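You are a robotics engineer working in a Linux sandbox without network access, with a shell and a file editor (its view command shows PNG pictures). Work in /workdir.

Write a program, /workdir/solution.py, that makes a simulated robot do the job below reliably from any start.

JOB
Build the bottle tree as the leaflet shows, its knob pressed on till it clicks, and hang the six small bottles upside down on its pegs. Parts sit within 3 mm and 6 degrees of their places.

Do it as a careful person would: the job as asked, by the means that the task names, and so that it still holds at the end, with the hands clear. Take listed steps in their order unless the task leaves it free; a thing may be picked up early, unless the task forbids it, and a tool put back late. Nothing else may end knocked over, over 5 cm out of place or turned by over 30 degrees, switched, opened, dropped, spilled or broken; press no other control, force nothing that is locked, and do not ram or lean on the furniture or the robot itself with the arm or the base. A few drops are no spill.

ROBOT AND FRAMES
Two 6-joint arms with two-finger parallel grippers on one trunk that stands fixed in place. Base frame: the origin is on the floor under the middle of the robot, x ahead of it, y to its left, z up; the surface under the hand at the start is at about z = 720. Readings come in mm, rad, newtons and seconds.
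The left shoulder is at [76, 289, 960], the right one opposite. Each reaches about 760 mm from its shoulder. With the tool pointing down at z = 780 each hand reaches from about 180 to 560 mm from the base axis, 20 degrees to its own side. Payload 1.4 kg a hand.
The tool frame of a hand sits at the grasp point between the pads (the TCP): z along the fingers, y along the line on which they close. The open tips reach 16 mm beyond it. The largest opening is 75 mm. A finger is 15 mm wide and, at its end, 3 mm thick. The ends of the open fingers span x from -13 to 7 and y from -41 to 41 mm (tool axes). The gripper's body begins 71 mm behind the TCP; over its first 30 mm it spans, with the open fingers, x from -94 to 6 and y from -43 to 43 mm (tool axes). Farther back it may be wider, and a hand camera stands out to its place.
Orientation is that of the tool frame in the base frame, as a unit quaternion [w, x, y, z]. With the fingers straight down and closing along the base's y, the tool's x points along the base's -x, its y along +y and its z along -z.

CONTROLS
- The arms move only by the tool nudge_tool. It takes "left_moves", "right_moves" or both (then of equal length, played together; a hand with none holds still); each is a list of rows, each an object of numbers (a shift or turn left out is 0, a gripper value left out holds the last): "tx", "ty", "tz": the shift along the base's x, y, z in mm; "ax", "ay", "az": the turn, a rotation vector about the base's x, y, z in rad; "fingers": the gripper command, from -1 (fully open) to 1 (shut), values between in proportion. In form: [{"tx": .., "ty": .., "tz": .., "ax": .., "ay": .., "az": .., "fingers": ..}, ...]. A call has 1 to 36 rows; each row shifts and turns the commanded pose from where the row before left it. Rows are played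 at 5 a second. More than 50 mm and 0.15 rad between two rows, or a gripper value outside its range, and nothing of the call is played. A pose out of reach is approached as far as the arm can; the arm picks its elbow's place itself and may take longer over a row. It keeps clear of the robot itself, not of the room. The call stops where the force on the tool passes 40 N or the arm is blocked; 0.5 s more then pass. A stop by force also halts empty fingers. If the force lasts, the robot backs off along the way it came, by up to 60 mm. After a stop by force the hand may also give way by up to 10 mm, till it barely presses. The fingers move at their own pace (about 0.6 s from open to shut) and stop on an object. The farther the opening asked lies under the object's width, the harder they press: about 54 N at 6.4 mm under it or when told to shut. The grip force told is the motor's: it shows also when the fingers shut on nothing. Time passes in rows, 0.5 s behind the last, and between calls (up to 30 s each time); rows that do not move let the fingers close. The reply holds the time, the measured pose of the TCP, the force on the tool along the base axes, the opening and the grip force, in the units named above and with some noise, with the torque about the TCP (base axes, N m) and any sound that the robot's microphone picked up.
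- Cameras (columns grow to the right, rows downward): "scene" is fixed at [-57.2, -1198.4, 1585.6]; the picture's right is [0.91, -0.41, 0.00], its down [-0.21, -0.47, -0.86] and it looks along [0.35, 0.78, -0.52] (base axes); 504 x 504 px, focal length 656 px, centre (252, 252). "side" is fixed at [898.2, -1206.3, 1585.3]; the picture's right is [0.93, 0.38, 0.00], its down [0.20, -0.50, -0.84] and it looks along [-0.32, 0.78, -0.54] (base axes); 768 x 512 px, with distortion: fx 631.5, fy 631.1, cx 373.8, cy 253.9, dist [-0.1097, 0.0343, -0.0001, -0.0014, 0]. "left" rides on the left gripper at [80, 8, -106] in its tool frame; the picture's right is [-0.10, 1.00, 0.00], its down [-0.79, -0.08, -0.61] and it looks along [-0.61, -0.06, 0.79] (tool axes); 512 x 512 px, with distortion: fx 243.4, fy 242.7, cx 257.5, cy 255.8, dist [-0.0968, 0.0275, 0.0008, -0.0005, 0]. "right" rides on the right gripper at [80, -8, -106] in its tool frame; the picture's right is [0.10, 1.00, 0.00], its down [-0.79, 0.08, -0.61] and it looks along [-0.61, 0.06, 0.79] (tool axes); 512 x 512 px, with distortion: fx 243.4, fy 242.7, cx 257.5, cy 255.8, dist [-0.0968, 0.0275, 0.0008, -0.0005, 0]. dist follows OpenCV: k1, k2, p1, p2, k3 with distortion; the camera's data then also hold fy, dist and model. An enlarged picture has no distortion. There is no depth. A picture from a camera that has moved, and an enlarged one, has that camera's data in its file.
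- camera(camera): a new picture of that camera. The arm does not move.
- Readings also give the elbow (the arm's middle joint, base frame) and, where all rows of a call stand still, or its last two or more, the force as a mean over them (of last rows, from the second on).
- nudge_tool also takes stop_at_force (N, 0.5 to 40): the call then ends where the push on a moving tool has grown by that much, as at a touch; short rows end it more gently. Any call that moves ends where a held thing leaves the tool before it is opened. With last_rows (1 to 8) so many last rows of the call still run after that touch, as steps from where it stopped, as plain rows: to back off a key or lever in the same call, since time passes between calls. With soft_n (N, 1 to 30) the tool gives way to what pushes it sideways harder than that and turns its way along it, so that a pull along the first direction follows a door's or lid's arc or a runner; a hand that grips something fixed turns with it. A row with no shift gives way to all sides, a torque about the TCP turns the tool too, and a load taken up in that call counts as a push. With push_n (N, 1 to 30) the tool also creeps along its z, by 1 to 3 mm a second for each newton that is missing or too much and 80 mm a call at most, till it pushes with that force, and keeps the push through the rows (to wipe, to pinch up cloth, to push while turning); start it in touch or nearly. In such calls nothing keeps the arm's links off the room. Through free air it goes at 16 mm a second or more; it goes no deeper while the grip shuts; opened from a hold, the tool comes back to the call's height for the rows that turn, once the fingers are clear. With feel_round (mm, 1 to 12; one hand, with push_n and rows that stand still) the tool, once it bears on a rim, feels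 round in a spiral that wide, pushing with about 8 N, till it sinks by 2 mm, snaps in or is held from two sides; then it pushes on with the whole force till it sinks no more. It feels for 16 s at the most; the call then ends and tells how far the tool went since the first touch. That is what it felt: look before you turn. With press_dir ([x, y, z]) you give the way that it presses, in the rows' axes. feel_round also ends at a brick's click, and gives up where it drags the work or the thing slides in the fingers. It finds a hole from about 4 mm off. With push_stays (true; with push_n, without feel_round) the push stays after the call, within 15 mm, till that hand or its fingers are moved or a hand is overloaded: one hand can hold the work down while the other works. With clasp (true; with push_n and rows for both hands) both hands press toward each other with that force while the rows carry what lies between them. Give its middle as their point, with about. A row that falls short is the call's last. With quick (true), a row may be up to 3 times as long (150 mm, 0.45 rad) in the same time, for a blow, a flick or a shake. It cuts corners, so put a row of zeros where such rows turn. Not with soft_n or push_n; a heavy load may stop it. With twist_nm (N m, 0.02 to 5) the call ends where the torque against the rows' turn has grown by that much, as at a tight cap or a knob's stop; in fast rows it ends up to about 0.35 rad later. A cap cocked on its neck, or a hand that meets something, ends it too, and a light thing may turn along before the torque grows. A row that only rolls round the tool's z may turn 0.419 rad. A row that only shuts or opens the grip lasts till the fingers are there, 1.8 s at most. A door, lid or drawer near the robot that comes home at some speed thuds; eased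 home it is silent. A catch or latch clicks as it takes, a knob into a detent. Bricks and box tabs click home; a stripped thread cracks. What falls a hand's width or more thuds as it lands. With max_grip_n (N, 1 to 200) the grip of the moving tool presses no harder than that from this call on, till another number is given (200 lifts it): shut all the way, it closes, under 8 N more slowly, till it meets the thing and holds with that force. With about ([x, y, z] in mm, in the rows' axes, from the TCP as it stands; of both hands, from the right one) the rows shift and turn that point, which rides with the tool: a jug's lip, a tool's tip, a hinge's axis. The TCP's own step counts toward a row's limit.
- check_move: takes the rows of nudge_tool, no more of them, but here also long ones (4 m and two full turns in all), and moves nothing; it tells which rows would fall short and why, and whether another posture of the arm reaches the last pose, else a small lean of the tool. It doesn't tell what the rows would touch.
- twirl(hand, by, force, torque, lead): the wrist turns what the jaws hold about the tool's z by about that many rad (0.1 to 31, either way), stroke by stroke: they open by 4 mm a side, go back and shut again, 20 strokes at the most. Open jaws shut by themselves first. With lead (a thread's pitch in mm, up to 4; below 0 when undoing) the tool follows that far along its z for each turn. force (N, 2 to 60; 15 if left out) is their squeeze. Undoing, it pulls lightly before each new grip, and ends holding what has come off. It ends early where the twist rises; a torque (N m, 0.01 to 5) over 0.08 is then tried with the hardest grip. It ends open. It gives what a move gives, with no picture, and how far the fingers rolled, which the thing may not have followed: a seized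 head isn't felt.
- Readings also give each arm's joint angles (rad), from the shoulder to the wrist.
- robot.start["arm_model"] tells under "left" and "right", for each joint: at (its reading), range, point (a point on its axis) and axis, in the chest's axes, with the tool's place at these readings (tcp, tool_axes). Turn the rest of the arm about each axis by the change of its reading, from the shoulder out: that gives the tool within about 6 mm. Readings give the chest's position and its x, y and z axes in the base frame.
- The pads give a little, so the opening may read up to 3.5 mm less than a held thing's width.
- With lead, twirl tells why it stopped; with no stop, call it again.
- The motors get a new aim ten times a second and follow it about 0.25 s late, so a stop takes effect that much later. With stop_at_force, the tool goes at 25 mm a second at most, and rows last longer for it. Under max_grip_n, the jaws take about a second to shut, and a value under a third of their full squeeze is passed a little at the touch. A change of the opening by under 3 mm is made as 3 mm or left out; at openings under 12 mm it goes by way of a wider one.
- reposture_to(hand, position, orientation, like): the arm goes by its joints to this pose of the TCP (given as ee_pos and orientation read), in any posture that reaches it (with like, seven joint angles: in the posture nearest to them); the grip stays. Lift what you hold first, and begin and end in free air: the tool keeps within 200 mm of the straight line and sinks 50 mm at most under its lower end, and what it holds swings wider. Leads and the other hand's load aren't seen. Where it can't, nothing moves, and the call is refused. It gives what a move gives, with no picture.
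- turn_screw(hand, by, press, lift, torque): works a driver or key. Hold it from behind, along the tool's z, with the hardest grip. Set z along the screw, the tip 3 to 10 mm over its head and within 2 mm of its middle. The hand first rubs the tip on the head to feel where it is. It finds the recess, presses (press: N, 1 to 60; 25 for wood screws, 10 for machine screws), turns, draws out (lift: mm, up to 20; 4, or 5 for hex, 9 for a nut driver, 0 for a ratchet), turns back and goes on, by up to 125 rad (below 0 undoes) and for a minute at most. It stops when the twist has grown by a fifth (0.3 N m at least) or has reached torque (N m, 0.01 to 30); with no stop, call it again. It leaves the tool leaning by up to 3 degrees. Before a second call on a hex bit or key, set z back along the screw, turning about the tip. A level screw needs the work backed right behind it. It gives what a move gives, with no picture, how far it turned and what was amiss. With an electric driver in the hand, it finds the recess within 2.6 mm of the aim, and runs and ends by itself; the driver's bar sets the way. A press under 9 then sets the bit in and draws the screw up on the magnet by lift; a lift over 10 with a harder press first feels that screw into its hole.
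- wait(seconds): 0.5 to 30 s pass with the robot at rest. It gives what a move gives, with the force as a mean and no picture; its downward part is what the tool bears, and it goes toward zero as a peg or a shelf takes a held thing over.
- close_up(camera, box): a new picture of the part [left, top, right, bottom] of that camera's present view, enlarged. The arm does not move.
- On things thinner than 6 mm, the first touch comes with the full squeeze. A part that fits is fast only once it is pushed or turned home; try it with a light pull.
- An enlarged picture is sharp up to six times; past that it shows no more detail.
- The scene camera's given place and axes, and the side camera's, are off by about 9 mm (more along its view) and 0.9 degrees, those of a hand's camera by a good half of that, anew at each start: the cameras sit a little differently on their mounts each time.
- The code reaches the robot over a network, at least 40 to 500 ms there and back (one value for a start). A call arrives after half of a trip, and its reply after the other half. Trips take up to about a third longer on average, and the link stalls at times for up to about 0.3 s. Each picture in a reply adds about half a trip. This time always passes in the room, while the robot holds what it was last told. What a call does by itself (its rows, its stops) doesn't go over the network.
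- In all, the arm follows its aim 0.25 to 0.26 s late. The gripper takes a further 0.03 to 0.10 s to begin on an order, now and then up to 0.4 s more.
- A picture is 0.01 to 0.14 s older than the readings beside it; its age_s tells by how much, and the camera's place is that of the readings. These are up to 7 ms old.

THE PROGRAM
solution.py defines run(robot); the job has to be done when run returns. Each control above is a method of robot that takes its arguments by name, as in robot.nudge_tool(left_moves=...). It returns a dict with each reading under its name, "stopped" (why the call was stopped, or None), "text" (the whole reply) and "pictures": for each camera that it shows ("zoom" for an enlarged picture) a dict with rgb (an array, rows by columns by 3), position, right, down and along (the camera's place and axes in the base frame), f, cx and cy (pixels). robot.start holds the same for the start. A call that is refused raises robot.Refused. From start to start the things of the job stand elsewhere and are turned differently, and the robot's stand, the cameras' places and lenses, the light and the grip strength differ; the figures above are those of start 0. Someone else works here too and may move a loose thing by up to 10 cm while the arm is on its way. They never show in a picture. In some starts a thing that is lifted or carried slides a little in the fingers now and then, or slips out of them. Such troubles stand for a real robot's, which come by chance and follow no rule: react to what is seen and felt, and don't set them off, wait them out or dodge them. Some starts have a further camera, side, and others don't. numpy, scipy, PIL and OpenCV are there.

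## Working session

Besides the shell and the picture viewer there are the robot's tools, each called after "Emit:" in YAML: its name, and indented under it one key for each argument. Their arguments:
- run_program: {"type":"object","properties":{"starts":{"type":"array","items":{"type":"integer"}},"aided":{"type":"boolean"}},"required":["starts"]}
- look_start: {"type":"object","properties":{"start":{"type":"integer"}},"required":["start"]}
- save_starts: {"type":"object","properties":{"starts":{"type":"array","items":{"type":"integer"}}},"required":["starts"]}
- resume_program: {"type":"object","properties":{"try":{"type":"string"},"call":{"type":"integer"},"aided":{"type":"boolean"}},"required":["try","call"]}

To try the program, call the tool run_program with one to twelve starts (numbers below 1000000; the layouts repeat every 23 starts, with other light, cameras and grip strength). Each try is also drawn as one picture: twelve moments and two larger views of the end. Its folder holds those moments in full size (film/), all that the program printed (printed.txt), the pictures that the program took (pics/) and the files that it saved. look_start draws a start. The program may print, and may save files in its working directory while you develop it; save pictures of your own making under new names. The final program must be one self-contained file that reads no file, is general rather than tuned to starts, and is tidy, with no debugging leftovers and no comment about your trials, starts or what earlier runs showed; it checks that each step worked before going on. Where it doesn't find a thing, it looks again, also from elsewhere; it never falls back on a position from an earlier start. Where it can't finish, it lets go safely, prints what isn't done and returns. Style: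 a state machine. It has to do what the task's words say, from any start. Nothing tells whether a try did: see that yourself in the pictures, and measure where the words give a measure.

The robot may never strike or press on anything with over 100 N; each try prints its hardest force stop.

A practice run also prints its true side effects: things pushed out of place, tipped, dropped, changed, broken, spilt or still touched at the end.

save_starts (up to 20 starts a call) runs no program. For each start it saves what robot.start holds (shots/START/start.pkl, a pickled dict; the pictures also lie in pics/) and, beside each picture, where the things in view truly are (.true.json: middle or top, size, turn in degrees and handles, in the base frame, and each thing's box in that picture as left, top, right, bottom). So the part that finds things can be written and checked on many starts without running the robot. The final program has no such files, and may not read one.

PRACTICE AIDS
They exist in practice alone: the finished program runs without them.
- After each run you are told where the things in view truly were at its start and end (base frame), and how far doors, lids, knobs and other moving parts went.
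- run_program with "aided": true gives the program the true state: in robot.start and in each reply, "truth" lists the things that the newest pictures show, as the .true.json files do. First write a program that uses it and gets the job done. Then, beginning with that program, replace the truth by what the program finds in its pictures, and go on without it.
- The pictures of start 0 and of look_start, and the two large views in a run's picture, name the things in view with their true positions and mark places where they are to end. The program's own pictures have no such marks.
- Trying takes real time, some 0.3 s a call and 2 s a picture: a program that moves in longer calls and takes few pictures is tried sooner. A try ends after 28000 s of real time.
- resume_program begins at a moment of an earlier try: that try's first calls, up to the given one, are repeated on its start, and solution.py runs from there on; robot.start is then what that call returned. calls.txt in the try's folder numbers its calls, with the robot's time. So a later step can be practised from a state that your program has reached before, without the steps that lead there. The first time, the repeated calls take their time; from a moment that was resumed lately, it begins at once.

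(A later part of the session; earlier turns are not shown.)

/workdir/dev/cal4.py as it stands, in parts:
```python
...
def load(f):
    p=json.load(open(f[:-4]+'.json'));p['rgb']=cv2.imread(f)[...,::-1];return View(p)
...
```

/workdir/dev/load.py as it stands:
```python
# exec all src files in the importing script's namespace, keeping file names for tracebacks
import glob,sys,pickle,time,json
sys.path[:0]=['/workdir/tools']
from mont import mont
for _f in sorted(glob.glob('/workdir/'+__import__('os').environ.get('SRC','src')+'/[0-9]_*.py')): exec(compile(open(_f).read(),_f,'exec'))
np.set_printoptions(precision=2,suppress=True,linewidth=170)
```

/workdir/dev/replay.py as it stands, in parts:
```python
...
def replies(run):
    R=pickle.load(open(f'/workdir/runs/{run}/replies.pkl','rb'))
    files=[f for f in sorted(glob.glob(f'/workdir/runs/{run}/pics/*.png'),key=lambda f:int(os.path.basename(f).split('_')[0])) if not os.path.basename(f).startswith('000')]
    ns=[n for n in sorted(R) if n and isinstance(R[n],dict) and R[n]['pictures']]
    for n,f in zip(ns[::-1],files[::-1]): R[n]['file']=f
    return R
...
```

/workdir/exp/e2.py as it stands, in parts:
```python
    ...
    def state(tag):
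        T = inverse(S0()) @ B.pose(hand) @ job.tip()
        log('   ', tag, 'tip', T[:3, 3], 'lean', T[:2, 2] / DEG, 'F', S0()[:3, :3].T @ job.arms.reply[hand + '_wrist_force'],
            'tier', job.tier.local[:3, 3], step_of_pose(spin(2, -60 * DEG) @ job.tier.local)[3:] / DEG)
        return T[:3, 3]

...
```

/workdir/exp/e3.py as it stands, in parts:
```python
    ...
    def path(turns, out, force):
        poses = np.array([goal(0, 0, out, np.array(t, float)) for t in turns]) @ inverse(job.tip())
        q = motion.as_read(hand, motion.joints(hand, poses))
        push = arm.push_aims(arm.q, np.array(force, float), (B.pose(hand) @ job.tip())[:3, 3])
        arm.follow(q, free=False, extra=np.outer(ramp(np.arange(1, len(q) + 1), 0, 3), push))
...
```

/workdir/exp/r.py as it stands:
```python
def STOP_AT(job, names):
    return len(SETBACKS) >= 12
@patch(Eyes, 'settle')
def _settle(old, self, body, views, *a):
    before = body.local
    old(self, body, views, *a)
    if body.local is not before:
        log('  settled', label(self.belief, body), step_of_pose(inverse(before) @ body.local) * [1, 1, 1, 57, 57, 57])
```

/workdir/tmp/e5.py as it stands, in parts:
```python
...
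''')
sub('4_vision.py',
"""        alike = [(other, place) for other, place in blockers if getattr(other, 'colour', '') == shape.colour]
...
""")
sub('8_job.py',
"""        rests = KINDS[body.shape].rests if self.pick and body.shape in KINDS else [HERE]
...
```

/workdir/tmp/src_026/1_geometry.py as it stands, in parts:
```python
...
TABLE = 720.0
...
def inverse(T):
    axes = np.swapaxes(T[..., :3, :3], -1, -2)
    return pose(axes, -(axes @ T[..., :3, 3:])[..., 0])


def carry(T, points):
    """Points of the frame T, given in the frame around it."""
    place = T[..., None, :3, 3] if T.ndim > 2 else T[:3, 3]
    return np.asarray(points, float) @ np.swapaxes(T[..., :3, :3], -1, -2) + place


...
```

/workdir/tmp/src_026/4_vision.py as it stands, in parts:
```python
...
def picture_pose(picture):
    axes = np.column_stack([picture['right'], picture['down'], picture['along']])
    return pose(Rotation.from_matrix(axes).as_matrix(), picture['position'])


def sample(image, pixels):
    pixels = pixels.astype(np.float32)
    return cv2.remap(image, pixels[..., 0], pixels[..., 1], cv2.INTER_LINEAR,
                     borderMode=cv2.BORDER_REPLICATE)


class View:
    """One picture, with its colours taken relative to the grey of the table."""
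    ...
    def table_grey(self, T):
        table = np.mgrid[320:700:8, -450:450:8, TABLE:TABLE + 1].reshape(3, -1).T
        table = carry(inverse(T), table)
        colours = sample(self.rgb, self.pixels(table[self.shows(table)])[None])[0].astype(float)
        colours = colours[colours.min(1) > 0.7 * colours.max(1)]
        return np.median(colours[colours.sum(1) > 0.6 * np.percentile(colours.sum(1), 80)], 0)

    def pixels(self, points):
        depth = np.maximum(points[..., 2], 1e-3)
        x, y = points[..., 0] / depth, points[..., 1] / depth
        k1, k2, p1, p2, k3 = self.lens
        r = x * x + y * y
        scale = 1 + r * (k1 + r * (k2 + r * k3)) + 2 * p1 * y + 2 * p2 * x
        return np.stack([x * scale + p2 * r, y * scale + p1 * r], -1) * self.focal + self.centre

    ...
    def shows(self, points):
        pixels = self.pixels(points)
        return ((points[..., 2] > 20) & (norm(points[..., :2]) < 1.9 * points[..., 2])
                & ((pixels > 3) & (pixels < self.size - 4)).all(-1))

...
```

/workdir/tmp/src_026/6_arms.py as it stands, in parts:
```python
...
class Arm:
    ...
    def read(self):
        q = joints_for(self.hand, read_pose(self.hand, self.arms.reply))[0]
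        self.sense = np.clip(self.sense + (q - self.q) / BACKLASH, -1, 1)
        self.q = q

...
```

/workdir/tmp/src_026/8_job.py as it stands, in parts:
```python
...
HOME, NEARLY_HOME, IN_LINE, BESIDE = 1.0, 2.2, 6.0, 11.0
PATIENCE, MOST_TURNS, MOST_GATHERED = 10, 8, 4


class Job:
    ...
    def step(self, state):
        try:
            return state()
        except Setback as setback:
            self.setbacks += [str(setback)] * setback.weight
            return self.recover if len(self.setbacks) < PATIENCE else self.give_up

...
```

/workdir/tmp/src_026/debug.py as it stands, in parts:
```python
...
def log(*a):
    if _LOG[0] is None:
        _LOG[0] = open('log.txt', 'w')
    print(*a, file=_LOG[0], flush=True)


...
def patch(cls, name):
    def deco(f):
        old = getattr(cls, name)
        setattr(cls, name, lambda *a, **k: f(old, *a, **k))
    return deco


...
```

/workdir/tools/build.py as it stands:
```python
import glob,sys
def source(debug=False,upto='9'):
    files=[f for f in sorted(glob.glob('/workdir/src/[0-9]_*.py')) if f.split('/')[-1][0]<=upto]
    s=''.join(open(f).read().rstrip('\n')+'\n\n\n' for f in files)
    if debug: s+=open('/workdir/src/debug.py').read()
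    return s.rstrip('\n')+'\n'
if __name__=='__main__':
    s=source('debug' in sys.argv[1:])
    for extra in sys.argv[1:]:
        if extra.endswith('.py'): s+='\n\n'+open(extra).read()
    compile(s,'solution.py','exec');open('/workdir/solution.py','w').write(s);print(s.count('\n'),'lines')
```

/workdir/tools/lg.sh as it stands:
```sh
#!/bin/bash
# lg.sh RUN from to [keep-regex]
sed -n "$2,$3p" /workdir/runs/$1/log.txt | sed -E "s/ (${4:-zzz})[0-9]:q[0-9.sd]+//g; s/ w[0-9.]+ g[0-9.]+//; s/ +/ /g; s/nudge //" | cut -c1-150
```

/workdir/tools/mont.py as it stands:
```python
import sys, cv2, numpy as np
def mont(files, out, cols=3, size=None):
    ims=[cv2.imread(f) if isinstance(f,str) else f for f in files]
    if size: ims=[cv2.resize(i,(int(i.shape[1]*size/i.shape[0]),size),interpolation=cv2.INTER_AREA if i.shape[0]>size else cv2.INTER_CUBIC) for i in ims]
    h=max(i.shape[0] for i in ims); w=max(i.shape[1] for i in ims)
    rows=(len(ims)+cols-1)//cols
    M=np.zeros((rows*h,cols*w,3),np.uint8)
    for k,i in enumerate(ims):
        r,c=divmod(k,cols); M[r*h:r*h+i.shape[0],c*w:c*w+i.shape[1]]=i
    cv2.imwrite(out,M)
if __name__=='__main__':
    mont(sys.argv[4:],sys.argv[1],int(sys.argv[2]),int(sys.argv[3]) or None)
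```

```bash
cd /workdir && for r in runs/019_* runs/023_* runs/025_* runs/026_*; do echo "$r: $(grep 'SETBACK' $r/log.txt | cut -c14-80 | sort | uniq -c | tr '\n' ';' | tr -s ' ')"; done; cat > /tmp/g.py <<'EOF'
import sys; sys.path.insert(0,'/workdir/dev')
from load import *
import pickle,glob
out=[]
for f in sorted(glob.glob('/workdir/shots/*/start.pkl'))+sorted(glob.glob('/workdir/runs/02[1-6]*/replies.pkl')):
    try: s=pickle.load(open(f,'rb'))
    except Exception: continue
    s=s[0] if 0 in s else s
    for n,p in s['pictures'].items():
        v=View(n,p,None)
        table = np.mgrid[320:700:8, -450:450:8, TABLE:TABLE + 1].reshape(3, -1).T
        table = carry(inverse(picture_pose(p)), table)
        c = sample(v.rgb, v.pixels(table[v.shows(table)])[None])[0].astype(float)
        out.append(((c.min(1)>.7*c.max(1)).mean().round(2),len(c),f.split('/')[-2],n,v.grey))
for o in sorted(out,key=lambda o:o[0])[:10]: print(o)
print(min(o[1] for o in out),len(out))
for o in sorted(out,key=lambda o:o[4].sum())[:6]: print(o)
for o in sorted(out,key=lambda o:o[4].min()/o[4].max())[:6]: print(o)
EOF
python /tmp/g.py
```

```text
runs/019_start117: 
runs/019_start121: 
runs/019_start126:  1 the left arm stopped: stopped in row 8 (left hand): the held thing ; 1 the right arm did not get where it was sent;
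runs/019_start128:  1 the left arm stopped: stopped in row 8 (left hand): the held thing ; 1 the right arm stopped: stopped in row 8 (right hand): the held thin; 2 the upper tier is not to be seen;
runs/023_start176:  1 a move was cut short (stopped in row 7 (right hand): the held thing;
runs/023_start177: 
runs/023_start178:  1 the upper tier is not where it was;
runs/023_start180: 
runs/023_start181:  1 the knob is not where it was; 1 the left arm did not get where it was sent;
runs/023_start182: 
runs/023_start183:  2 a part is no longer on the tree; 1 the left arm did not get where it was sent; 1 the upper tier is not where it was;
runs/023_start185: 
runs/025_start211: 
runs/025_start213: 
runs/025_start214: 
runs/025_start216: 
runs/025_start218: 
runs/025_start219: 
runs/025_start220:  1 a move was cut short (stopped in row 7 (left hand): the held thing ; 1 the right hand cannot reach there; 7 there is no way to turn the tree;
runs/025_start243:  1 the right hand cannot reach there;
runs/026_start213: 
runs/026_start230: 
runs/026_start232: 
runs/026_start233: 
runs/026_start235: 
runs/026_start238: 
runs/026_start240: 
runs/026_start248: 
(np.float64(0.44), 2602, '023_start181', 'right', array([139., 133., 123.]))
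(np.float64(0.48), 2626, '20', 'right', array([146., 142., 130.]))
(np.float64(0.48), 2627, '34', 'right', array([152., 141., 129.]))
(np.float64(0.51), 3660, '023_start182', 'right', array([161., 147., 134.]))
(np.float64(0.53), 2602, '021_start146', 'right', array([148., 137., 128.]))
(np.float64(0.53), 4841, '025_start216', 'left', array([144., 128., 110.]))
(np.float64(0.54), 3436, '6', 'left', array([160., 151., 142.]))
(np.float64(0.55), 3481, '026_start248', 'right', array([134., 124., 114.]))
(np.float64(0.56), 4522, '022_start170', 'left', array([98., 98., 91.]))
(np.float64(0.57), 3544, '11', 'left', array([113., 107.,  95.]))
2566 332
(np.float64(0.62), 5424, '025_start216', 'side', array([90., 86., 78.]))
(np.float64(0.68), 5253, '026_start230', 'left', array([91., 88., 82.]))
(np.float64(0.68), 3452, '026_start233', 'right', array([88., 91., 90.]))
(np.float64(0.74), 4777, '23', 'right', array([90., 91., 94.]))
(np.float64(0.84), 5255, '9', 'scene', array([95., 95., 94.]))
(np.float64(0.56), 4522, '022_start170', 'left', array([98., 98., 91.]))
(np.float64(0.53), 4841, '025_start216', 'left', array([144., 128., 110.]))
(np.float64(0.64), 5424, '026_start230', 'scene', array([134., 118., 106.]))
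(np.float64(0.68), 5424, '15', 'scene', array([163., 148., 133.]))
(np.float64(0.61), 5202, '27', 'left', array([127., 117., 104.]))
(np.float64(0.7), 5424, '34', 'side', array([142., 131., 117.]))
(np.float64(0.64), 5424, '19', 'side', array([169., 151., 140.]))
```

```bash
cd /workdir && export OMP_NUM_THREADS=1 OPENBLAS_NUM_THREADS=1 && python - <<'EOF'
import sys
sys.path.insert(0,'tools'); from ed import *
sub('4_vision.py',
"""        colours = sample(self.rgb, self.pixels(table[self.shows(table)])[None])[0].astype(float)
        colours = colours[colours.min(1) > 0.7 * colours.max(1)]
""","""        colours = sample(self.rgb, self.pixels(table[self.shows(table)])[None])[0].astype(float).clip(1)
        paleness = colours.min(1) / colours.max(1)
        colours = colours[paleness >= min(0.7, np.percentile(paleness, 70))]
""")
sub('8_job.py',
"""        except Setback as setback:
            self.setbacks += [str(setback)] * setback.weight
""","""        except TROUBLES as trouble:
            self.setbacks += [str(trouble)] * getattr(trouble, 'weight', 2)
""",
"""            except Setback as setback:
                print(f'While letting go: {setback}.')
""","""            except TROUBLES as trouble:
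                print(f'While letting go: {trouble}.')
""",
"""PATIENCE, MOST_TURNS, MOST_GATHERED = 10, 8, 4
""","""PATIENCE, MOST_TURNS, MOST_GATHERED = 10, 8, 4
TROUBLES = (Setback, ValueError, IndexError)  # The last two come from a fit or plan that has nothing to work on.
""")
EOF
cat >> src/debug.py <<'EOF'


@patch(Job, 'step')
def _step(old, self, state):
    def watched():
        try:
            return state()
        except (ValueError, IndexError):
            log(traceback.format_exc())
            print('CAUGHT', traceback.format_exc()[-300:])
            raise
    return old(self, watched)
EOF
cat > dev/seat.py <<'EOF'
# true seating of pegs, tier and knob in aided runs
import pickle,sys,numpy as np
for run in sys.argv[1:]:
    R=pickle.load(open(f'{run}/replies.pkl','rb'));L=open(f'{run}/log.txt').read().split('\n')
    n0=next((int(l.split('@')[1].split()[0]) for l in L if l.startswith('== hand_over')),10**6)
    out={};best=[]
    for n,r in R.items():
        if not isinstance(r,dict) or not r.get('truth'): continue
        T=r['truth'];f=[t for t in T if 'foot' in t['name']]
        if not f or not n0-15<n<n0+40: continue
        c=np.array(f[0]['centre'])
        for t in T:
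            d=np.array(t['centre'])-c
            if t['name']=='draining peg':
                up=d[2]>80;a=int(round((np.degrees(np.arctan2(d[1],d[0]))-f[0].get('turn_deg',f[0].get('yaw_deg',0))-30)/60))%6
                e=np.array([np.hypot(*d[:2])-66.7,d[2]+785-(918.7 if up else 816.5)])
                out.setdefault((up,a),[]).append([e@(0.616,0.788),e@(0.788,-0.616)])
    print(run.split('/')[-1],' '.join(f'{"LU"[int(k[0])]}{np.mean(v,0)[0]:+.1f}/{np.mean(v,0)[1]:+.1f}' for k,v in sorted(out.items())))
EOF
python - <<'EOF'
import json,glob
f=sorted(glob.glob('/workdir/shots/0/pics/*.true.json'))[0];d=json.load(open(f));print(str(d)[:600])
EOF
python dev/seat.py runs/018_*
```

```text
{'time_s': 0.0, 'things': [{'name': 'bottle tree foot', 'centre': [429.0, -71.0, 785.0], 'size': [260.0, 260.0, 130.0], 'yaw': -94.0, 'tilt': 0, 'foot_top_z': [720.0, 850.0], 'box': [79, 139, 247, 281]}, {'name': 'upper tier', 'centre': [678.0, 439.0, 768.0], 'size': [106.0, 96.0, 97.0], 'yaw': 0.0, 'tilt': 0, 'foot_top_z': [720.0, 817.0], 'box': [411, 293, 465, 342]}, {'name': 'draining peg', 'centre': [327.0, 248.0, 785.0], 'size': [15.0, 15.0, 115.0], 'yaw': -89.0, 'tilt': 0, 'foot_top_z': [728.0, 843.0], 'box': [385, 140, 435, 180]}, {'name': 'small sauce bottle', 'centre': [641.0, -126.0,
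018_start1 L+0.9/+0.3 L+0.7/+0.1 L+0.7/+0.2 U-0.6/-1.2 U+0.2/-0.2 U+0.5/+0.2
018_start3 L+0.7/+0.0 L+0.9/+0.3 L+0.6/-0.0 U-0.1/-0.6 U+0.7/+0.5 U+0.3/-0.1
018_start6 
018_start9 L+1.1/+0.5 L+0.9/+0.3 L+0.5/-0.1 U+0.1/-0.4 U+1.7/+0.1 U+0.2/-0.2
```

```bash
cd /workdir && sed -i "s/f\[0\].get('turn_deg',f\[0\].get('yaw_deg',0))/f[0]['yaw']/" dev/seat.py && python dev/seat.py runs/018_* && cp -r src tmp/src_027 && python tools/build.py debug exp/r.py
```

```text
018_start1 L+0.7/+0.2 L+0.9/+0.3 L+0.7/+0.1 U+0.5/+0.2 U-0.6/-1.2 U+0.2/-0.2
018_start3 L+0.7/+0.0 L+0.9/+0.3 L+0.6/-0.0 U-0.1/-0.6 U+0.7/+0.5 U+0.3/-0.1
018_start6 
018_start9 L+0.5/-0.1 L+1.1/+0.5 L+0.9/+0.3 U+0.1/-0.4 U+1.7/+0.1 U+0.2/-0.2
2929 lines
```

Emit:
run_program:
  starts: [231,234,237,239,241,242,244,245]
  aided: true

```text
start 231: the program ran to its end; ended at 1019 s after 702 calls; force stops 0; side effects: none; picture: runs/027_start231/film.png
truly, at the start (base frame, mm): bottle tree foot middle [547.0, -56.0, 785.0], turned 90.0 degrees; upper tier middle [639.0, 174.0, 768.0], turned 109.0 degrees; draining peg middle [465.0, 271.0, 785.0], turned -102.0 degrees; small sauce bottle middle [345.0, -59.0, 800.0], turned -162.0 degrees; draining peg middle [514.0, 261.0, 785.0], turned -102.0 degrees; small sauce bottle middle [399.0, -533.0, 800.0], turned 71.0 degrees; draining peg middle [455.0, 222.0, 785.0], turned -102.0 degrees; small sauce bottle middle [452.0, -385.0, 800.0], turned 167.0 degrees; draining peg middle [504.0, 212.0, 785.0], turned -102.0 degrees; small sauce bottle middle [430.0, -262.0, 800.0], turned 73.0 degrees; draining peg middle [445.0, 173.0, 785.0], turned -102.0 degrees; small sauce bottle middle [542.0, -286.0, 800.0], turned 50.0 degrees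; draining peg middle [494.0, 163.0, 785.0], turned -102.0 degrees; small sauce bottle middle [599.0, -397.0, 800.0], turned 123.0 degrees; top knob middle [674.0, 311.0, 738.0], turned 89.0 degrees; peg holder middle [480.0, 217.0, 740.0], turned -102.0 degrees
truly, at the end (base frame, mm): bottle tree foot middle [515.0, -57.0, 785.0], turned -15.0 degrees; upper tier middle [517.0, -46.0, 878.0], turned -14.0 degrees; small sauce bottle middle [615.0, -29.0, 853.0], turned -89.0 degrees; small sauce bottle middle [539.0, 44.0, 956.0], turned -24.0 degrees; small sauce bottle middle [589.0, -128.0, 956.0], turned 169.0 degrees; small sauce bottle middle [441.0, 16.0, 853.0], turned 20.0 degrees; small sauce bottle middle [488.0, -157.0, 853.0], turned 146.0 degrees; small sauce bottle middle [415.0, -85.0, 955.0], turned -70.0 degrees; top knob middle [515.0, -56.0, 933.0], turned -31.0 degrees; peg holder middle [481.0, 217.0, 740.0], turned -102.0 degrees
The bottle tree is built and the six bottles hang on it.
calls 702 t 1018 cpu 84 {'survey': 2, 'turn': 5, 'fetch': 15, 'enter': 14, 'regrip': 0, 'put_down': 0, 'check': 14} ['a move was cut short (stopped in row 6 (left']

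start 234: the program ran to its end; ended at 1050 s after 648 calls; force stops 0; side effects: none; picture: runs/027_start234/film.png
truly, at the start (base frame, mm): bottle tree foot middle [453.0, -14.0, 785.0], turned -179.0 degrees; upper tier middle [487.0, 266.0, 768.0], turned 165.0 degrees; draining peg middle [306.0, 266.0, 785.0], turned -95.0 degrees; small sauce bottle middle [466.0, -332.0, 800.0], turned -110.0 degrees; draining peg middle [356.0, 261.0, 785.0], turned -95.0 degrees; small sauce bottle middle [765.0, -338.0, 800.0], turned 100.0 degrees; draining peg middle [301.0, 216.0, 785.0], turned -95.0 degrees; small sauce bottle middle [382.0, -416.0, 800.0], turned -43.0 degrees; draining peg middle [351.0, 211.0, 785.0], turned -95.0 degrees; small sauce bottle middle [588.0, -209.0, 800.0], turned 56.0 degrees; draining peg middle [297.0, 166.0, 785.0], turned -95.0 degrees; small sauce bottle middle [740.0, -215.0, 800.0], turned -85.0 degrees; draining peg middle [347.0, 161.0, 785.0], turned -95.0 degrees; small sauce bottle middle [486.0, -470.0, 800.0], turned 96.0 degrees; top knob middle [532.0, 381.0, 738.0], turned 101.0 degrees; peg holder middle [326.0, 213.0, 740.0], turned -95.0 degrees
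truly, at the end (base frame, mm): bottle tree foot middle [449.0, -34.0, 785.0], turned -28.0 degrees; upper tier middle [453.0, -25.0, 878.0], turned -28.0 degrees; small sauce bottle middle [345.0, -38.0, 955.0], turned -119.0 degrees; small sauce bottle middle [394.0, 54.0, 853.0], turned -14.0 degrees; small sauce bottle middle [503.0, -123.0, 955.0], turned -6.0 degrees; small sauce bottle middle [399.0, -125.0, 854.0], turned 139.0 degrees; small sauce bottle middle [552.0, -31.0, 853.0], turned 84.0 degrees; small sauce bottle middle [496.0, 57.0, 956.0], turned -113.0 degrees; top knob middle [448.0, -35.0, 933.0], turned -167.0 degrees; peg holder middle [327.0, 213.0, 740.0], turned -96.0 degrees
The bottle tree is built and the six bottles hang on it.
calls 648 t 1048 cpu 79 {'survey': 2, 'turn': 3, 'fetch': 15, 'enter': 14, 'regrip': 0, 'put_down': 0, 'check': 14} ['a move was cut short (stopped in row 6 (righ']

start 237: the program ran to its end; ended at 973 s after 711 calls; force stops 0; side effects: none; picture: runs/027_start237/film.png
truly, at the start (base frame, mm): bottle tree foot middle [470.0, -71.0, 785.0], turned -74.0 degrees; upper tier middle [379.0, 384.0, 768.0], turned 93.0 degrees; draining peg middle [342.0, 263.0, 785.0], turned -111.0 degrees; small sauce bottle middle [485.0, -379.0, 800.0], turned 113.0 degrees; draining peg middle [389.0, 245.0, 785.0], turned -111.0 degrees; small sauce bottle middle [375.0, -481.0, 800.0], turned 78.0 degrees; draining peg middle [324.0, 216.0, 785.0], turned -111.0 degrees; small sauce bottle middle [576.0, -449.0, 800.0], turned -94.0 degrees; draining peg middle [371.0, 198.0, 785.0], turned -111.0 degrees; small sauce bottle middle [679.0, -94.0, 800.0], turned -112.0 degrees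; draining peg middle [306.0, 169.0, 785.0], turned -111.0 degrees; small sauce bottle middle [636.0, -300.0, 800.0], turned 98.0 degrees; draining peg middle [353.0, 151.0, 785.0], turned -111.0 degrees; small sauce bottle middle [464.0, -297.0, 800.0], turned -160.0 degrees; top knob middle [621.0, 335.0, 738.0], turned 11.0 degrees; peg holder middle [347.0, 207.0, 740.0], turned -111.0 degrees
truly, at the end (base frame, mm): bottle tree foot middle [468.0, -67.0, 785.0], turned 98.0 degrees; upper tier middle [474.0, -76.0, 878.0], turned -142.0 degrees; small sauce bottle middle [365.0, -81.0, 955.0], turned -9.0 degrees; small sauce bottle middle [506.0, 28.0, 956.0], turned -119.0 degrees; small sauce bottle middle [530.0, -149.0, 956.0], turned 114.0 degrees; small sauce bottle middle [429.0, -163.0, 854.0], turned -8.0 degrees; small sauce bottle middle [404.0, 15.0, 853.0], turned -98.0 degrees; small sauce bottle middle [570.0, -53.0, 853.0], turned -104.0 degrees; top knob middle [468.0, -67.0, 933.0], turned 139.0 degrees; peg holder middle [348.0, 207.0, 740.0], turned -112.0 degrees
The bottle tree is built and the six bottles hang on it.
calls 711 t 973 cpu 96 {'survey': 2, 'turn': 4, 'fetch': 14, 'enter': 14, 'regrip': 0, 'put_down': 0, 'check': 14} ['a part is no longer on the tree']

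start 239: the program ran to its end; ended at 894 s after 606 calls; force stops 0; side effects: none; picture: runs/027_start239/film.png
truly, at the start (base frame, mm): bottle tree foot middle [398.0, 158.0, 785.0], turned -83.0 degrees; upper tier middle [566.0, 381.0, 768.0], turned 99.0 degrees; draining peg middle [300.0, 470.0, 785.0], turned -84.0 degrees; small sauce bottle middle [453.0, -161.0, 800.0], turned -139.0 degrees; draining peg middle [350.0, 475.0, 785.0], turned -84.0 degrees; small sauce bottle middle [678.0, 89.0, 800.0], turned 88.0 degrees; draining peg middle [305.0, 420.0, 785.0], turned -84.0 degrees; small sauce bottle middle [380.0, -49.0, 800.0], turned 114.0 degrees; draining peg middle [355.0, 426.0, 785.0], turned -84.0 degrees; small sauce bottle middle [624.0, -288.0, 800.0], turned 148.0 degrees; draining peg middle [311.0, 371.0, 785.0], turned -84.0 degrees; small sauce bottle middle [567.0, -50.0, 800.0], turned -125.0 degrees; draining peg middle [361.0, 376.0, 785.0], turned -84.0 degrees; small sauce bottle middle [664.0, -187.0, 800.0], turned 85.0 degrees; top knob middle [502.0, 575.0, 738.0], turned 123.0 degrees; peg holder middle [330.0, 423.0, 740.0], turned -84.0 degrees
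truly, at the end (base frame, mm): bottle tree foot middle [411.0, 147.0, 785.0], turned -16.0 degrees; upper tier middle [400.0, 144.0, 878.0], turned 104.0 degrees; small sauce bottle middle [482.0, 72.0, 955.0], turned -95.0 degrees; small sauce bottle middle [511.0, 173.0, 853.0], turned 84.0 degrees; small sauce bottle middle [338.0, 221.0, 853.0], turned 48.0 degrees; small sauce bottle middle [441.0, 245.0, 956.0], turned -162.0 degrees; small sauce bottle middle [383.0, 47.0, 853.0], turned 176.0 degrees; small sauce bottle middle [310.0, 122.0, 955.0], turned 96.0 degrees; top knob middle [411.0, 147.0, 933.0], turned 137.0 degrees; peg holder middle [334.0, 424.0, 740.0], turned -84.0 degrees
The bottle tree is built and the six bottles hang on it.
calls 606 t 893 cpu 71 {'survey': 1, 'turn': 1, 'fetch': 14, 'enter': 14, 'regrip': 0, 'put_down': 0, 'check': 14} []

start 241: the program ran to its end; ended at 1117 s after 711 calls; force stops 0; side effects: none; picture: runs/027_start241/film.png
truly, at the start (base frame, mm): bottle tree foot middle [598.0, -88.0, 785.0], turned 86.0 degrees; upper tier middle [674.0, 160.0, 768.0], turned -140.0 degrees; draining peg middle [468.0, 215.0, 785.0], turned -78.0 degrees; small sauce bottle middle [420.0, -286.0, 800.0], turned 172.0 degrees; draining peg middle [517.0, 225.0, 785.0], turned -78.0 degrees; small sauce bottle middle [393.0, -96.0, 800.0], turned 107.0 degrees; draining peg middle [478.0, 166.0, 785.0], turned -78.0 degrees; small sauce bottle middle [500.0, -311.0, 800.0], turned 55.0 degrees; draining peg middle [527.0, 176.0, 785.0], turned -78.0 degrees; small sauce bottle middle [441.0, -502.0, 800.0], turned 121.0 degrees; draining peg middle [488.0, 117.0, 785.0], turned -78.0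 degrees; small sauce bottle middle [699.0, -285.0, 800.0], turned 53.0 degrees; draining peg middle [537.0, 128.0, 785.0], turned -78.0 degrees; small sauce bottle middle [632.0, -408.0, 800.0], turned -172.0 degrees; top knob middle [638.0, 279.0, 738.0], turned -157.0 degrees; peg holder middle [503.0, 171.0, 740.0], turned -78.0 degrees
truly, at the end (base frame, mm): bottle tree foot middle [510.0, -83.0, 785.0], turned -18.0 degrees; upper tier middle [499.0, -85.0, 878.0], turned 102.0 degrees; small sauce bottle middle [409.0, -105.0, 955.0], turned -106.0 degrees; small sauce bottle middle [611.0, -62.0, 853.0], turned -33.0 degrees; small sauce bottle middle [441.0, -6.0, 854.0], turned 57.0 degrees; small sauce bottle middle [539.0, 15.0, 957.0], turned -135.0 degrees; small sauce bottle middle [478.0, -182.0, 853.0], turned 60.0 degrees; small sauce bottle middle [580.0, -160.0, 955.0], turned -129.0 degrees; top knob middle [510.0, -83.0, 933.0], turned 36.0 degrees; peg holder middle [504.0, 170.0, 740.0], turned -78.0 degrees
The bottle tree is built and the six bottles hang on it.
calls 711 t 1115 cpu 79 {'survey': 1, 'turn': 6, 'fetch': 15, 'enter': 14, 'regrip': 0, 'put_down': 1, 'check': 14} []

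start 242: the program ran to its end; ended at 1019 s after 669 calls; force stops 0; side effects: none; picture: runs/027_start242/film.png
truly, at the start (base frame, mm): bottle tree foot middle [500.0, -49.0, 785.0], turned -93.0 degrees; upper tier middle [572.0, 186.0, 768.0], turned 88.0 degrees; draining peg middle [414.0, 254.0, 785.0], turned -121.0 degrees; small sauce bottle middle [511.0, -277.0, 800.0], turned -23.0 degrees; draining peg middle [457.0, 228.0, 785.0], turned -121.0 degrees; small sauce bottle middle [383.0, -499.0, 800.0], turned 97.0 degrees; draining peg middle [388.0, 211.0, 785.0], turned -121.0 degrees; small sauce bottle middle [679.0, -374.0, 800.0], turned -34.0 degrees; draining peg middle [431.0, 185.0, 785.0], turned -121.0 degrees; small sauce bottle middle [707.0, -173.0, 800.0], turned -159.0 degrees; draining peg middle [363.0, 168.0, 785.0], turned -121.0 degrees; small sauce bottle middle [398.0, -269.0, 800.0], turned -149.0 degrees; draining peg middle [406.0, 142.0, 785.0], turned -121.0 degrees; small sauce bottle middle [437.0, -380.0, 800.0], turned -43.0 degrees; top knob middle [549.0, 448.0, 738.0], turned 165.0 degrees; peg holder middle [410.0, 198.0, 740.0], turned -121.0 degrees
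truly, at the end (base frame, mm): bottle tree foot middle [489.0, -47.0, 785.0], turned 92.0 degrees; upper tier middle [494.0, -56.0, 878.0], turned -148.0 degrees; small sauce bottle middle [592.0, -44.0, 853.0], turned 116.0 degrees; small sauce bottle middle [535.0, 43.0, 956.0], turned 163.0 degrees; small sauce bottle middle [385.0, -51.0, 955.0], turned 110.0 degrees; small sauce bottle middle [440.0, -139.0, 853.0], turned -14.0 degrees; small sauce bottle middle [434.0, 41.0, 853.0], turned 122.0 degrees; small sauce bottle middle [543.0, -135.0, 955.0], turned 58.0 degrees; top knob middle [489.0, -47.0, 933.0], turned -58.0 degrees; peg holder middle [410.0, 196.0, 740.0], turned -121.0 degrees
The bottle tree is built and the six bottles hang on it.
calls 669 t 1018 cpu 82 {'survey': 2, 'turn': 4, 'fetch': 15, 'enter': 14, 'regrip': 0, 'put_down': 0, 'check': 14} ['the upper tier is not where it was']

start 244: the program ran to its end; ended at 902 s after 630 calls; force stops 0; side effects: none; picture: runs/027_start244/film.png
truly, at the start (base frame, mm): bottle tree foot middle [413.0, 3.0, 785.0], turned 1.0 degrees; upper tier middle [564.0, 248.0, 768.0], turned -3.0 degrees; draining peg middle [404.0, 314.0, 785.0], turned -89.0 degrees; small sauce bottle middle [416.0, -250.0, 800.0], turned -35.0 degrees; draining peg middle [454.0, 316.0, 785.0], turned -89.0 degrees; small sauce bottle middle [635.0, -106.0, 800.0], turned 167.0 degrees; draining peg middle [405.0, 264.0, 785.0], turned -89.0 degrees; small sauce bottle middle [486.0, -330.0, 800.0], turned 103.0 degrees; draining peg middle [455.0, 266.0, 785.0], turned -89.0 degrees; small sauce bottle middle [600.0, 137.0, 800.0], turned -95.0 degrees; draining peg middle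 [407.0, 214.0, 785.0], turned -89.0 degrees; small sauce bottle middle [609.0, -324.0, 800.0], turned 171.0 degrees; draining peg middle [457.0, 216.0, 785.0], turned -89.0 degrees; small sauce bottle middle [337.0, -378.0, 800.0], turned 144.0 degrees; top knob middle [389.0, 470.0, 738.0], turned -172.0 degrees; peg holder middle [430.0, 265.0, 740.0], turned -89.0 degrees
truly, at the end (base frame, mm): bottle tree foot middle [408.0, -10.0, 785.0], turned -150.0 degrees; upper tier middle [413.0, -20.0, 878.0], turned -150.0 degrees; small sauce bottle middle [355.0, 79.0, 853.0], turned 61.0 degrees; small sauce bottle middle [357.0, -100.0, 853.0], turned 91.0 degrees; small sauce bottle middle [460.0, -100.0, 955.0], turned -154.0 degrees; small sauce bottle middle [511.0, -9.0, 853.0], turned -107.0 degrees; small sauce bottle middle [304.0, -11.0, 955.0], turned -62.0 degrees; small sauce bottle middle [459.0, 78.0, 956.0], turned 154.0 degrees; top knob middle [408.0, -10.0, 933.0], turned -36.0 degrees; peg holder middle [431.0, 265.0, 740.0], turned -89.0 degrees
The bottle tree is built and the six bottles hang on it.
calls 630 t 901 cpu 84 {'survey': 1, 'turn': 3, 'fetch': 15, 'enter': 14, 'regrip': 0, 'put_down': 0, 'check': 14} ['there is no free way for the right arm']

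start 245: the program ran to its end; ended at 1005 s after 679 calls; force stops 0; side effects: none; picture: runs/027_start245/film.png
truly, at the start (base frame, mm): bottle tree foot middle [519.0, 8.0, 785.0], turned -5.0 degrees; upper tier middle [384.0, 465.0, 768.0], turned -40.0 degrees; draining peg middle [534.0, 335.0, 785.0], turned -117.0 degrees; small sauce bottle middle [518.0, -241.0, 800.0], turned -156.0 degrees; draining peg middle [579.0, 312.0, 785.0], turned -117.0 degrees; small sauce bottle middle [419.0, -335.0, 800.0], turned -30.0 degrees; draining peg middle [511.0, 291.0, 785.0], turned -117.0 degrees; small sauce bottle middle [741.0, -261.0, 800.0], turned -142.0 degrees; draining peg middle [556.0, 268.0, 785.0], turned -117.0 degrees; small sauce bottle middle [438.0, -208.0, 800.0], turned -175.0 degrees; draining peg middle [489.0, 246.0, 785.0], turned -117.0 degrees; small sauce bottle middle [556.0, -356.0, 800.0], turned -158.0 degrees; draining peg middle [533.0, 223.0, 785.0], turned -117.0 degrees; small sauce bottle middle [780.0, -363.0, 800.0], turned -44.0 degrees; top knob middle [656.0, 339.0, 738.0], turned 25.0 degrees; peg holder middle [534.0, 279.0, 740.0], turned -117.0 degrees
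truly, at the end (base frame, mm): bottle tree foot middle [506.0, -14.0, 785.0], turned -132.0 degrees; upper tier middle [496.0, -17.0, 878.0], turned 109.0 degrees; small sauce bottle middle [605.0, 18.0, 853.0], turned -73.0 degrees; small sauce bottle middle [584.0, -82.0, 955.0], turned 131.0 degrees; small sauce bottle middle [429.0, 56.0, 853.0], turned -114.0 degrees; small sauce bottle middle [485.0, -115.0, 853.0], turned 34.0 degrees; small sauce bottle middle [526.0, 88.0, 955.0], turned -109.0 degrees; small sauce bottle middle [408.0, -47.0, 956.0], turned 146.0 degrees; top knob middle [506.0, -14.0, 933.0], turned -91.0 degrees; peg holder middle [535.0, 279.0, 740.0], turned -117.0 degrees
The bottle tree is built and the six bottles hang on it.
calls 679 t 1003 cpu 84 {'survey': 2, 'turn': 4, 'fetch': 15, 'enter': 14, 'regrip': 0, 'put_down': 0, 'check': 14} ['the upper tier is not where it was']
```

```bash
cd /workdir; python dev/seat.py runs/027_*; for s in 231 234 237 244 241; do echo "--- $s"; grep -n "SETBACK\|== put_down" runs/027_start$s/log.txt | cut -c1-200; done
```

```text
027_start231 L+0.8/+0.4 L+0.7/+0.1 L+1.0/+0.5 U+0.3/-0.1 U+0.4/-1.6 U+0.6/+0.3
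027_start234 L+1.0/+0.5 L+0.7/+0.1 L+1.0/+0.7 U+0.2/-0.2 U-0.2/-0.7 U-0.1/-0.6
027_start237 L+0.7/+0.1 L+0.6/+0.2 L+0.8/+0.2 U+0.5/-1.5 U+0.6/+0.3 U+1.1/-0.7
027_start239 L+0.6/-0.1 L+1.1/+0.5 L+0.9/+0.3 U+0.2/-0.3 U+1.2/-0.6 U-0.0/-0.5
027_start241 L+0.4/-0.3 L+0.5/-0.2 L+1.0/+0.6 U+0.5/-1.5 U+0.7/+0.4 U-0.0/-0.5
027_start242 L+0.4/-0.3 L+1.0/+0.5 L+0.5/-0.2 U+0.2/-1.8 U+0.8/+0.5 U+0.3/-0.1
027_start244 L+0.8/+0.3 L+0.3/-0.4 L+0.8/+0.2 U+1.2/-0.5 U-0.0/-0.5 U-0.3/-0.8
027_start245 L+0.4/-0.1 L+0.7/+0.1 L+1.2/+0.7 U-0.2/-0.7 U+0.4/+0.0 U+0.0/-0.4
--- 231
593:  !! SETBACK a move was cut short (stopped in row 6 (left hand): the held thing left the tool; the commanded pose is now the measured one)
--- 234
842:  !! SETBACK a move was cut short (stopped in row 6 (right hand): the held thing left the tool; the commanded pose is now the measured one)
--- 237
1075:  !! SETBACK a part is no longer on the tree
--- 244
246:  !! SETBACK there is no free way for the right arm
--- 241
85:== put_down @54 t90 cpu17 
```

```bash
cd /workdir && tools/lg.sh 027_start237 1055 1110 | cut -c1-220; echo ------; tools/lg.sh 027_start244 232 275 | cut -c1-200
```

```text
== release @666 t934 cpu76 
 #667 t936 l2 p[ 510.6 45.7 1011.7] F[ 0.3 -1.3 0.8]
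 #668 t936 l1 p[ 510.3 45.2 1011.7] F[ 0.3 0.8 -0.7]
 #669 t938 l7 p[ 476.4 91.1 1048. ] F[ 6.9 -2.3 2.2]
== check @669 t938 cpu76 
 #670 look left f243 foot0:q0.94d5e(-9,3,-0) tier0:q0.89s9d5 bott2:q0.78s17d8 knob0:q0.96d4
== choose @670 t938 cpu76 
 #671 look scene f692 foot0:q0.82e(-10,3,-0) hold0:q0.95 tier0:q0.87
== inspect @671 t938 cpu76 
 #672 t942 l11 p[ 311.4 328.3 1024.4] F[ 3.8 -0.2 2.8]
 confirm foot0 True
 confirm tier0 True
 confirm knob0 True
 confirm bott0 True
 confirm bott1 True
 confirm bott2 False
 confirm bott3 True
 confirm bott4 True
 settled bott5 [-0.1 -0.3 -3. 1.1 -0.9 -0.2]
 confirm bott5 True
 !! SETBACK a part is no longer on the tree
== recover @676 t942 cpu78 
== choose @676 t942 cpu78 
 #677 look scene f692 foot0:q0.80e(-10,3,-1) hold0:q0.96 tier0:q0.87 knob0:q0.94
== survey @677 t942 cpu78 
 confirm foot0 True
 confirm tier0 True
 confirm bott2 False
 #682 look left f243 foot0:q0.80e(-10,3,-1) hold0:q1.00 tier0:q0.82 knob0:q0.88
 #683 look right f243 foot0:q0.79e(-10,3,-1) hold0:q0.98 tier0:q0.90 knob0:q0.92
 find bott2 False [ 523.5 76.5 1017.1] yaw -35 up -0.75
 #699 t965 l8 p[ 439.4 193.3 1094.3] F[-5.1 2.3 -4.5]
 #700 t967 r8 p[ 442.4 -197.8 1091.6] F[-5.8 -3.1 -4.7]
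 confirm bott2 True
== choose @704 t967 cpu95 
 #705 look scene f692 foot0:q0.82e(-10,3,-1) hold0:q0.97 tier0:q0.88 knob0:q0.93
== inspect @705 t967 cpu95 
 #706 t971 l8 p[ 312.3 327.9 1020.9] F[ 2.9 -0.2 3. ]
 #707 t973 r8 p[ 306.9 -330.6 1023.1] F[3.6 0.6 3.6]
 confirm foot0 True
 confirm tier0 True
 confirm knob0 True
 confirm bott0 True
 confirm bott1 True
 settled bott2 [-0.6 0.4 11.5 -0.6 -0.2 0.8]
 confirm bott2 True
 confirm bott3 True
 confirm bott4 True
 confirm bott5 True
------
 miss [ 0.1 -0.2 -0.2 0.1 -0.1 -0.2] sd [0.4 1.1 0.6]
== release @143 t184 cpu24 
 #144 t186 l2 p[488.1 47.5 845. ] F[ 0.6 -1.5 0.4]
 #145 t186 l1 p[488.1 47.5 845. ] F[ 2.8 -0.5 0.1]
 #146 t188 l7 p[475.4 91. 897.1] F[ 7.5 -1.9 -0.1]
== check @146 t188 cpu24 
 #147 look left f243 foot0:q0.95e(6,5,0) tier0:q0.90 bott0:q0.71 bott1:q0.90 bott4:q0.84 bott5:q0.91 knob0:q0.68s9 peg0:q0.88d2
 #148 look right f1364 foot0:q0.93e(6,5,0) tier0:q0.79 knob0:q0.74 peg0:q1.00
 #149 look left f523 foot0:q0.96e(6,5,0) tier0:q0.88 peg0:q0.93
 miss [-0.1 -0. -0.1 0.4 0.9 -0. ] sd [0.1 0.1 0.2]
== choose @149 t188 cpu24 
 #150 look scene f475 foot0:q0.83e(6,5,0) hold0:q0.97 bott0:q0.93 bott1:q0.94 bott3:q0.88 bott4:q0.87 peg0:q0.97 peg1:q0.76 peg2:q0.96 peg3:q0.68 peg4
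== fetch @150 t188 cpu25 right peg3
 #151 t193 l12 p[ 297.1 323.8 1017.9] F[ 3.6 -1.1 2.7]
 !! SETBACK there is no free way for the right arm
== recover @151 t193 cpu27 
== choose @151 t193 cpu27 
 #152 look scene f475 foot0:q0.81e(6,5,0) hold0:q0.97 tier0:q0.90 bott0:q0.91 bott1:q0.95 bott2:q1.00 bott3:q0.91 bott4:q0.85 bott5:q0.99 knob0:q0.93 
== fetch @152 t193 cpu27 left peg3
 #153 t199 l13 p[355.2 233.2 847.7] F[0.8 0.4 2.8]
 #154 look left f243 foot0:q0.89e(6,5,0) hold0:q0.99 bott0:q0.86 peg2:q0.70 peg3:q0.88 peg4:q0.66 peg5:q0.72
 #155 t201 l7 p[409.7 265.1 814.6] F[-4.3 -0.3 2.2]
 #156 look left f422 hold0:q0.96 peg3:q0.95
 #157 t202 l2 p[410.5 266.1 815.9] F[ 0.3 -0.1 -3.5]
 trim [-0.8 -2. 0.5 0.2 -0.1 -0.2] -> [-0.4 -0.7 0.2 -0.1 -0.2 0.4]
 #158 t204 l1 p[410. 266.5 815.6] F[ 0.3 -1.1 -0.8]
 #159 t206 l7 p[411. 266.3 871.4] F[-0.2 0.2 -5. ]
== choose @159 t206 cpu28 
== approach @159 t206 cpu28 left peg3
 #160 t211 l24 p[ 420.6 -112.5 883.6] F[-0.7 0.3 2.4]
 #161 look left f243 foot0:q0.92e(6,5,0) tier0:q0.93 bott1:q1.00 bott2:q0.90 bott3:q0.86 bott5:q0.91 peg3:q0.75d2e(6,7,-1)
 miss [ 2. 2.5 52.2 2. -0.4 -0.3] sd [0.5 0.7 0.5]
 #162 t213 l5 p[ 420. -108.2 871.4] F[ 5.4 -8.6 -0.4]
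 #166 look right f1358 foot0:q0.88e(6,5,0) tier0:q0.79 peg3:q0.94e(7,6,0)
 #166 look scene f2847 foot0:q0.97e(6,5,0) tier0:q0.87 knob0:q0.89 peg0:q1.00 peg1:q0.97 peg3:q0.85e(7,6,0)
 #166 look side f3331 foot0:q0.76e(6,4,0) tier0:q0.92 peg0:q0.96 peg1:q1.00 peg3:q0.79e(7,5,0)
 #166 look left f1283 foot0:q0.95e(6,4,0) peg3:q0.98e(7,6,0)
== enter @166 t213 cpu29 
 #167 t216 l2 p[ 419.7 -105. 871.2] F[-5.1 5.6 -1.7]
 #168 t217 l2 p[ 420.4 -103.8 872.6] F[ 0.4 -0.3 0. ]
 trim [-0.2 -6.2 4.4 -0.3 0.1 -0.1] -> [0.5 0.3 2.2 0.6 0.5 1.4]
 #169 look left f1317 foot0:q0.89e(6,4,0) peg3:q0.94e(8,4,0)
 miss [ 0.7 0.1 37.5 0.7 0.6 1.5] sd [0.4 0.4 0.5]
 #170 t219 l6 p[419.9 -96.6 860.6] F[ 4. -8.6 0.4]
```

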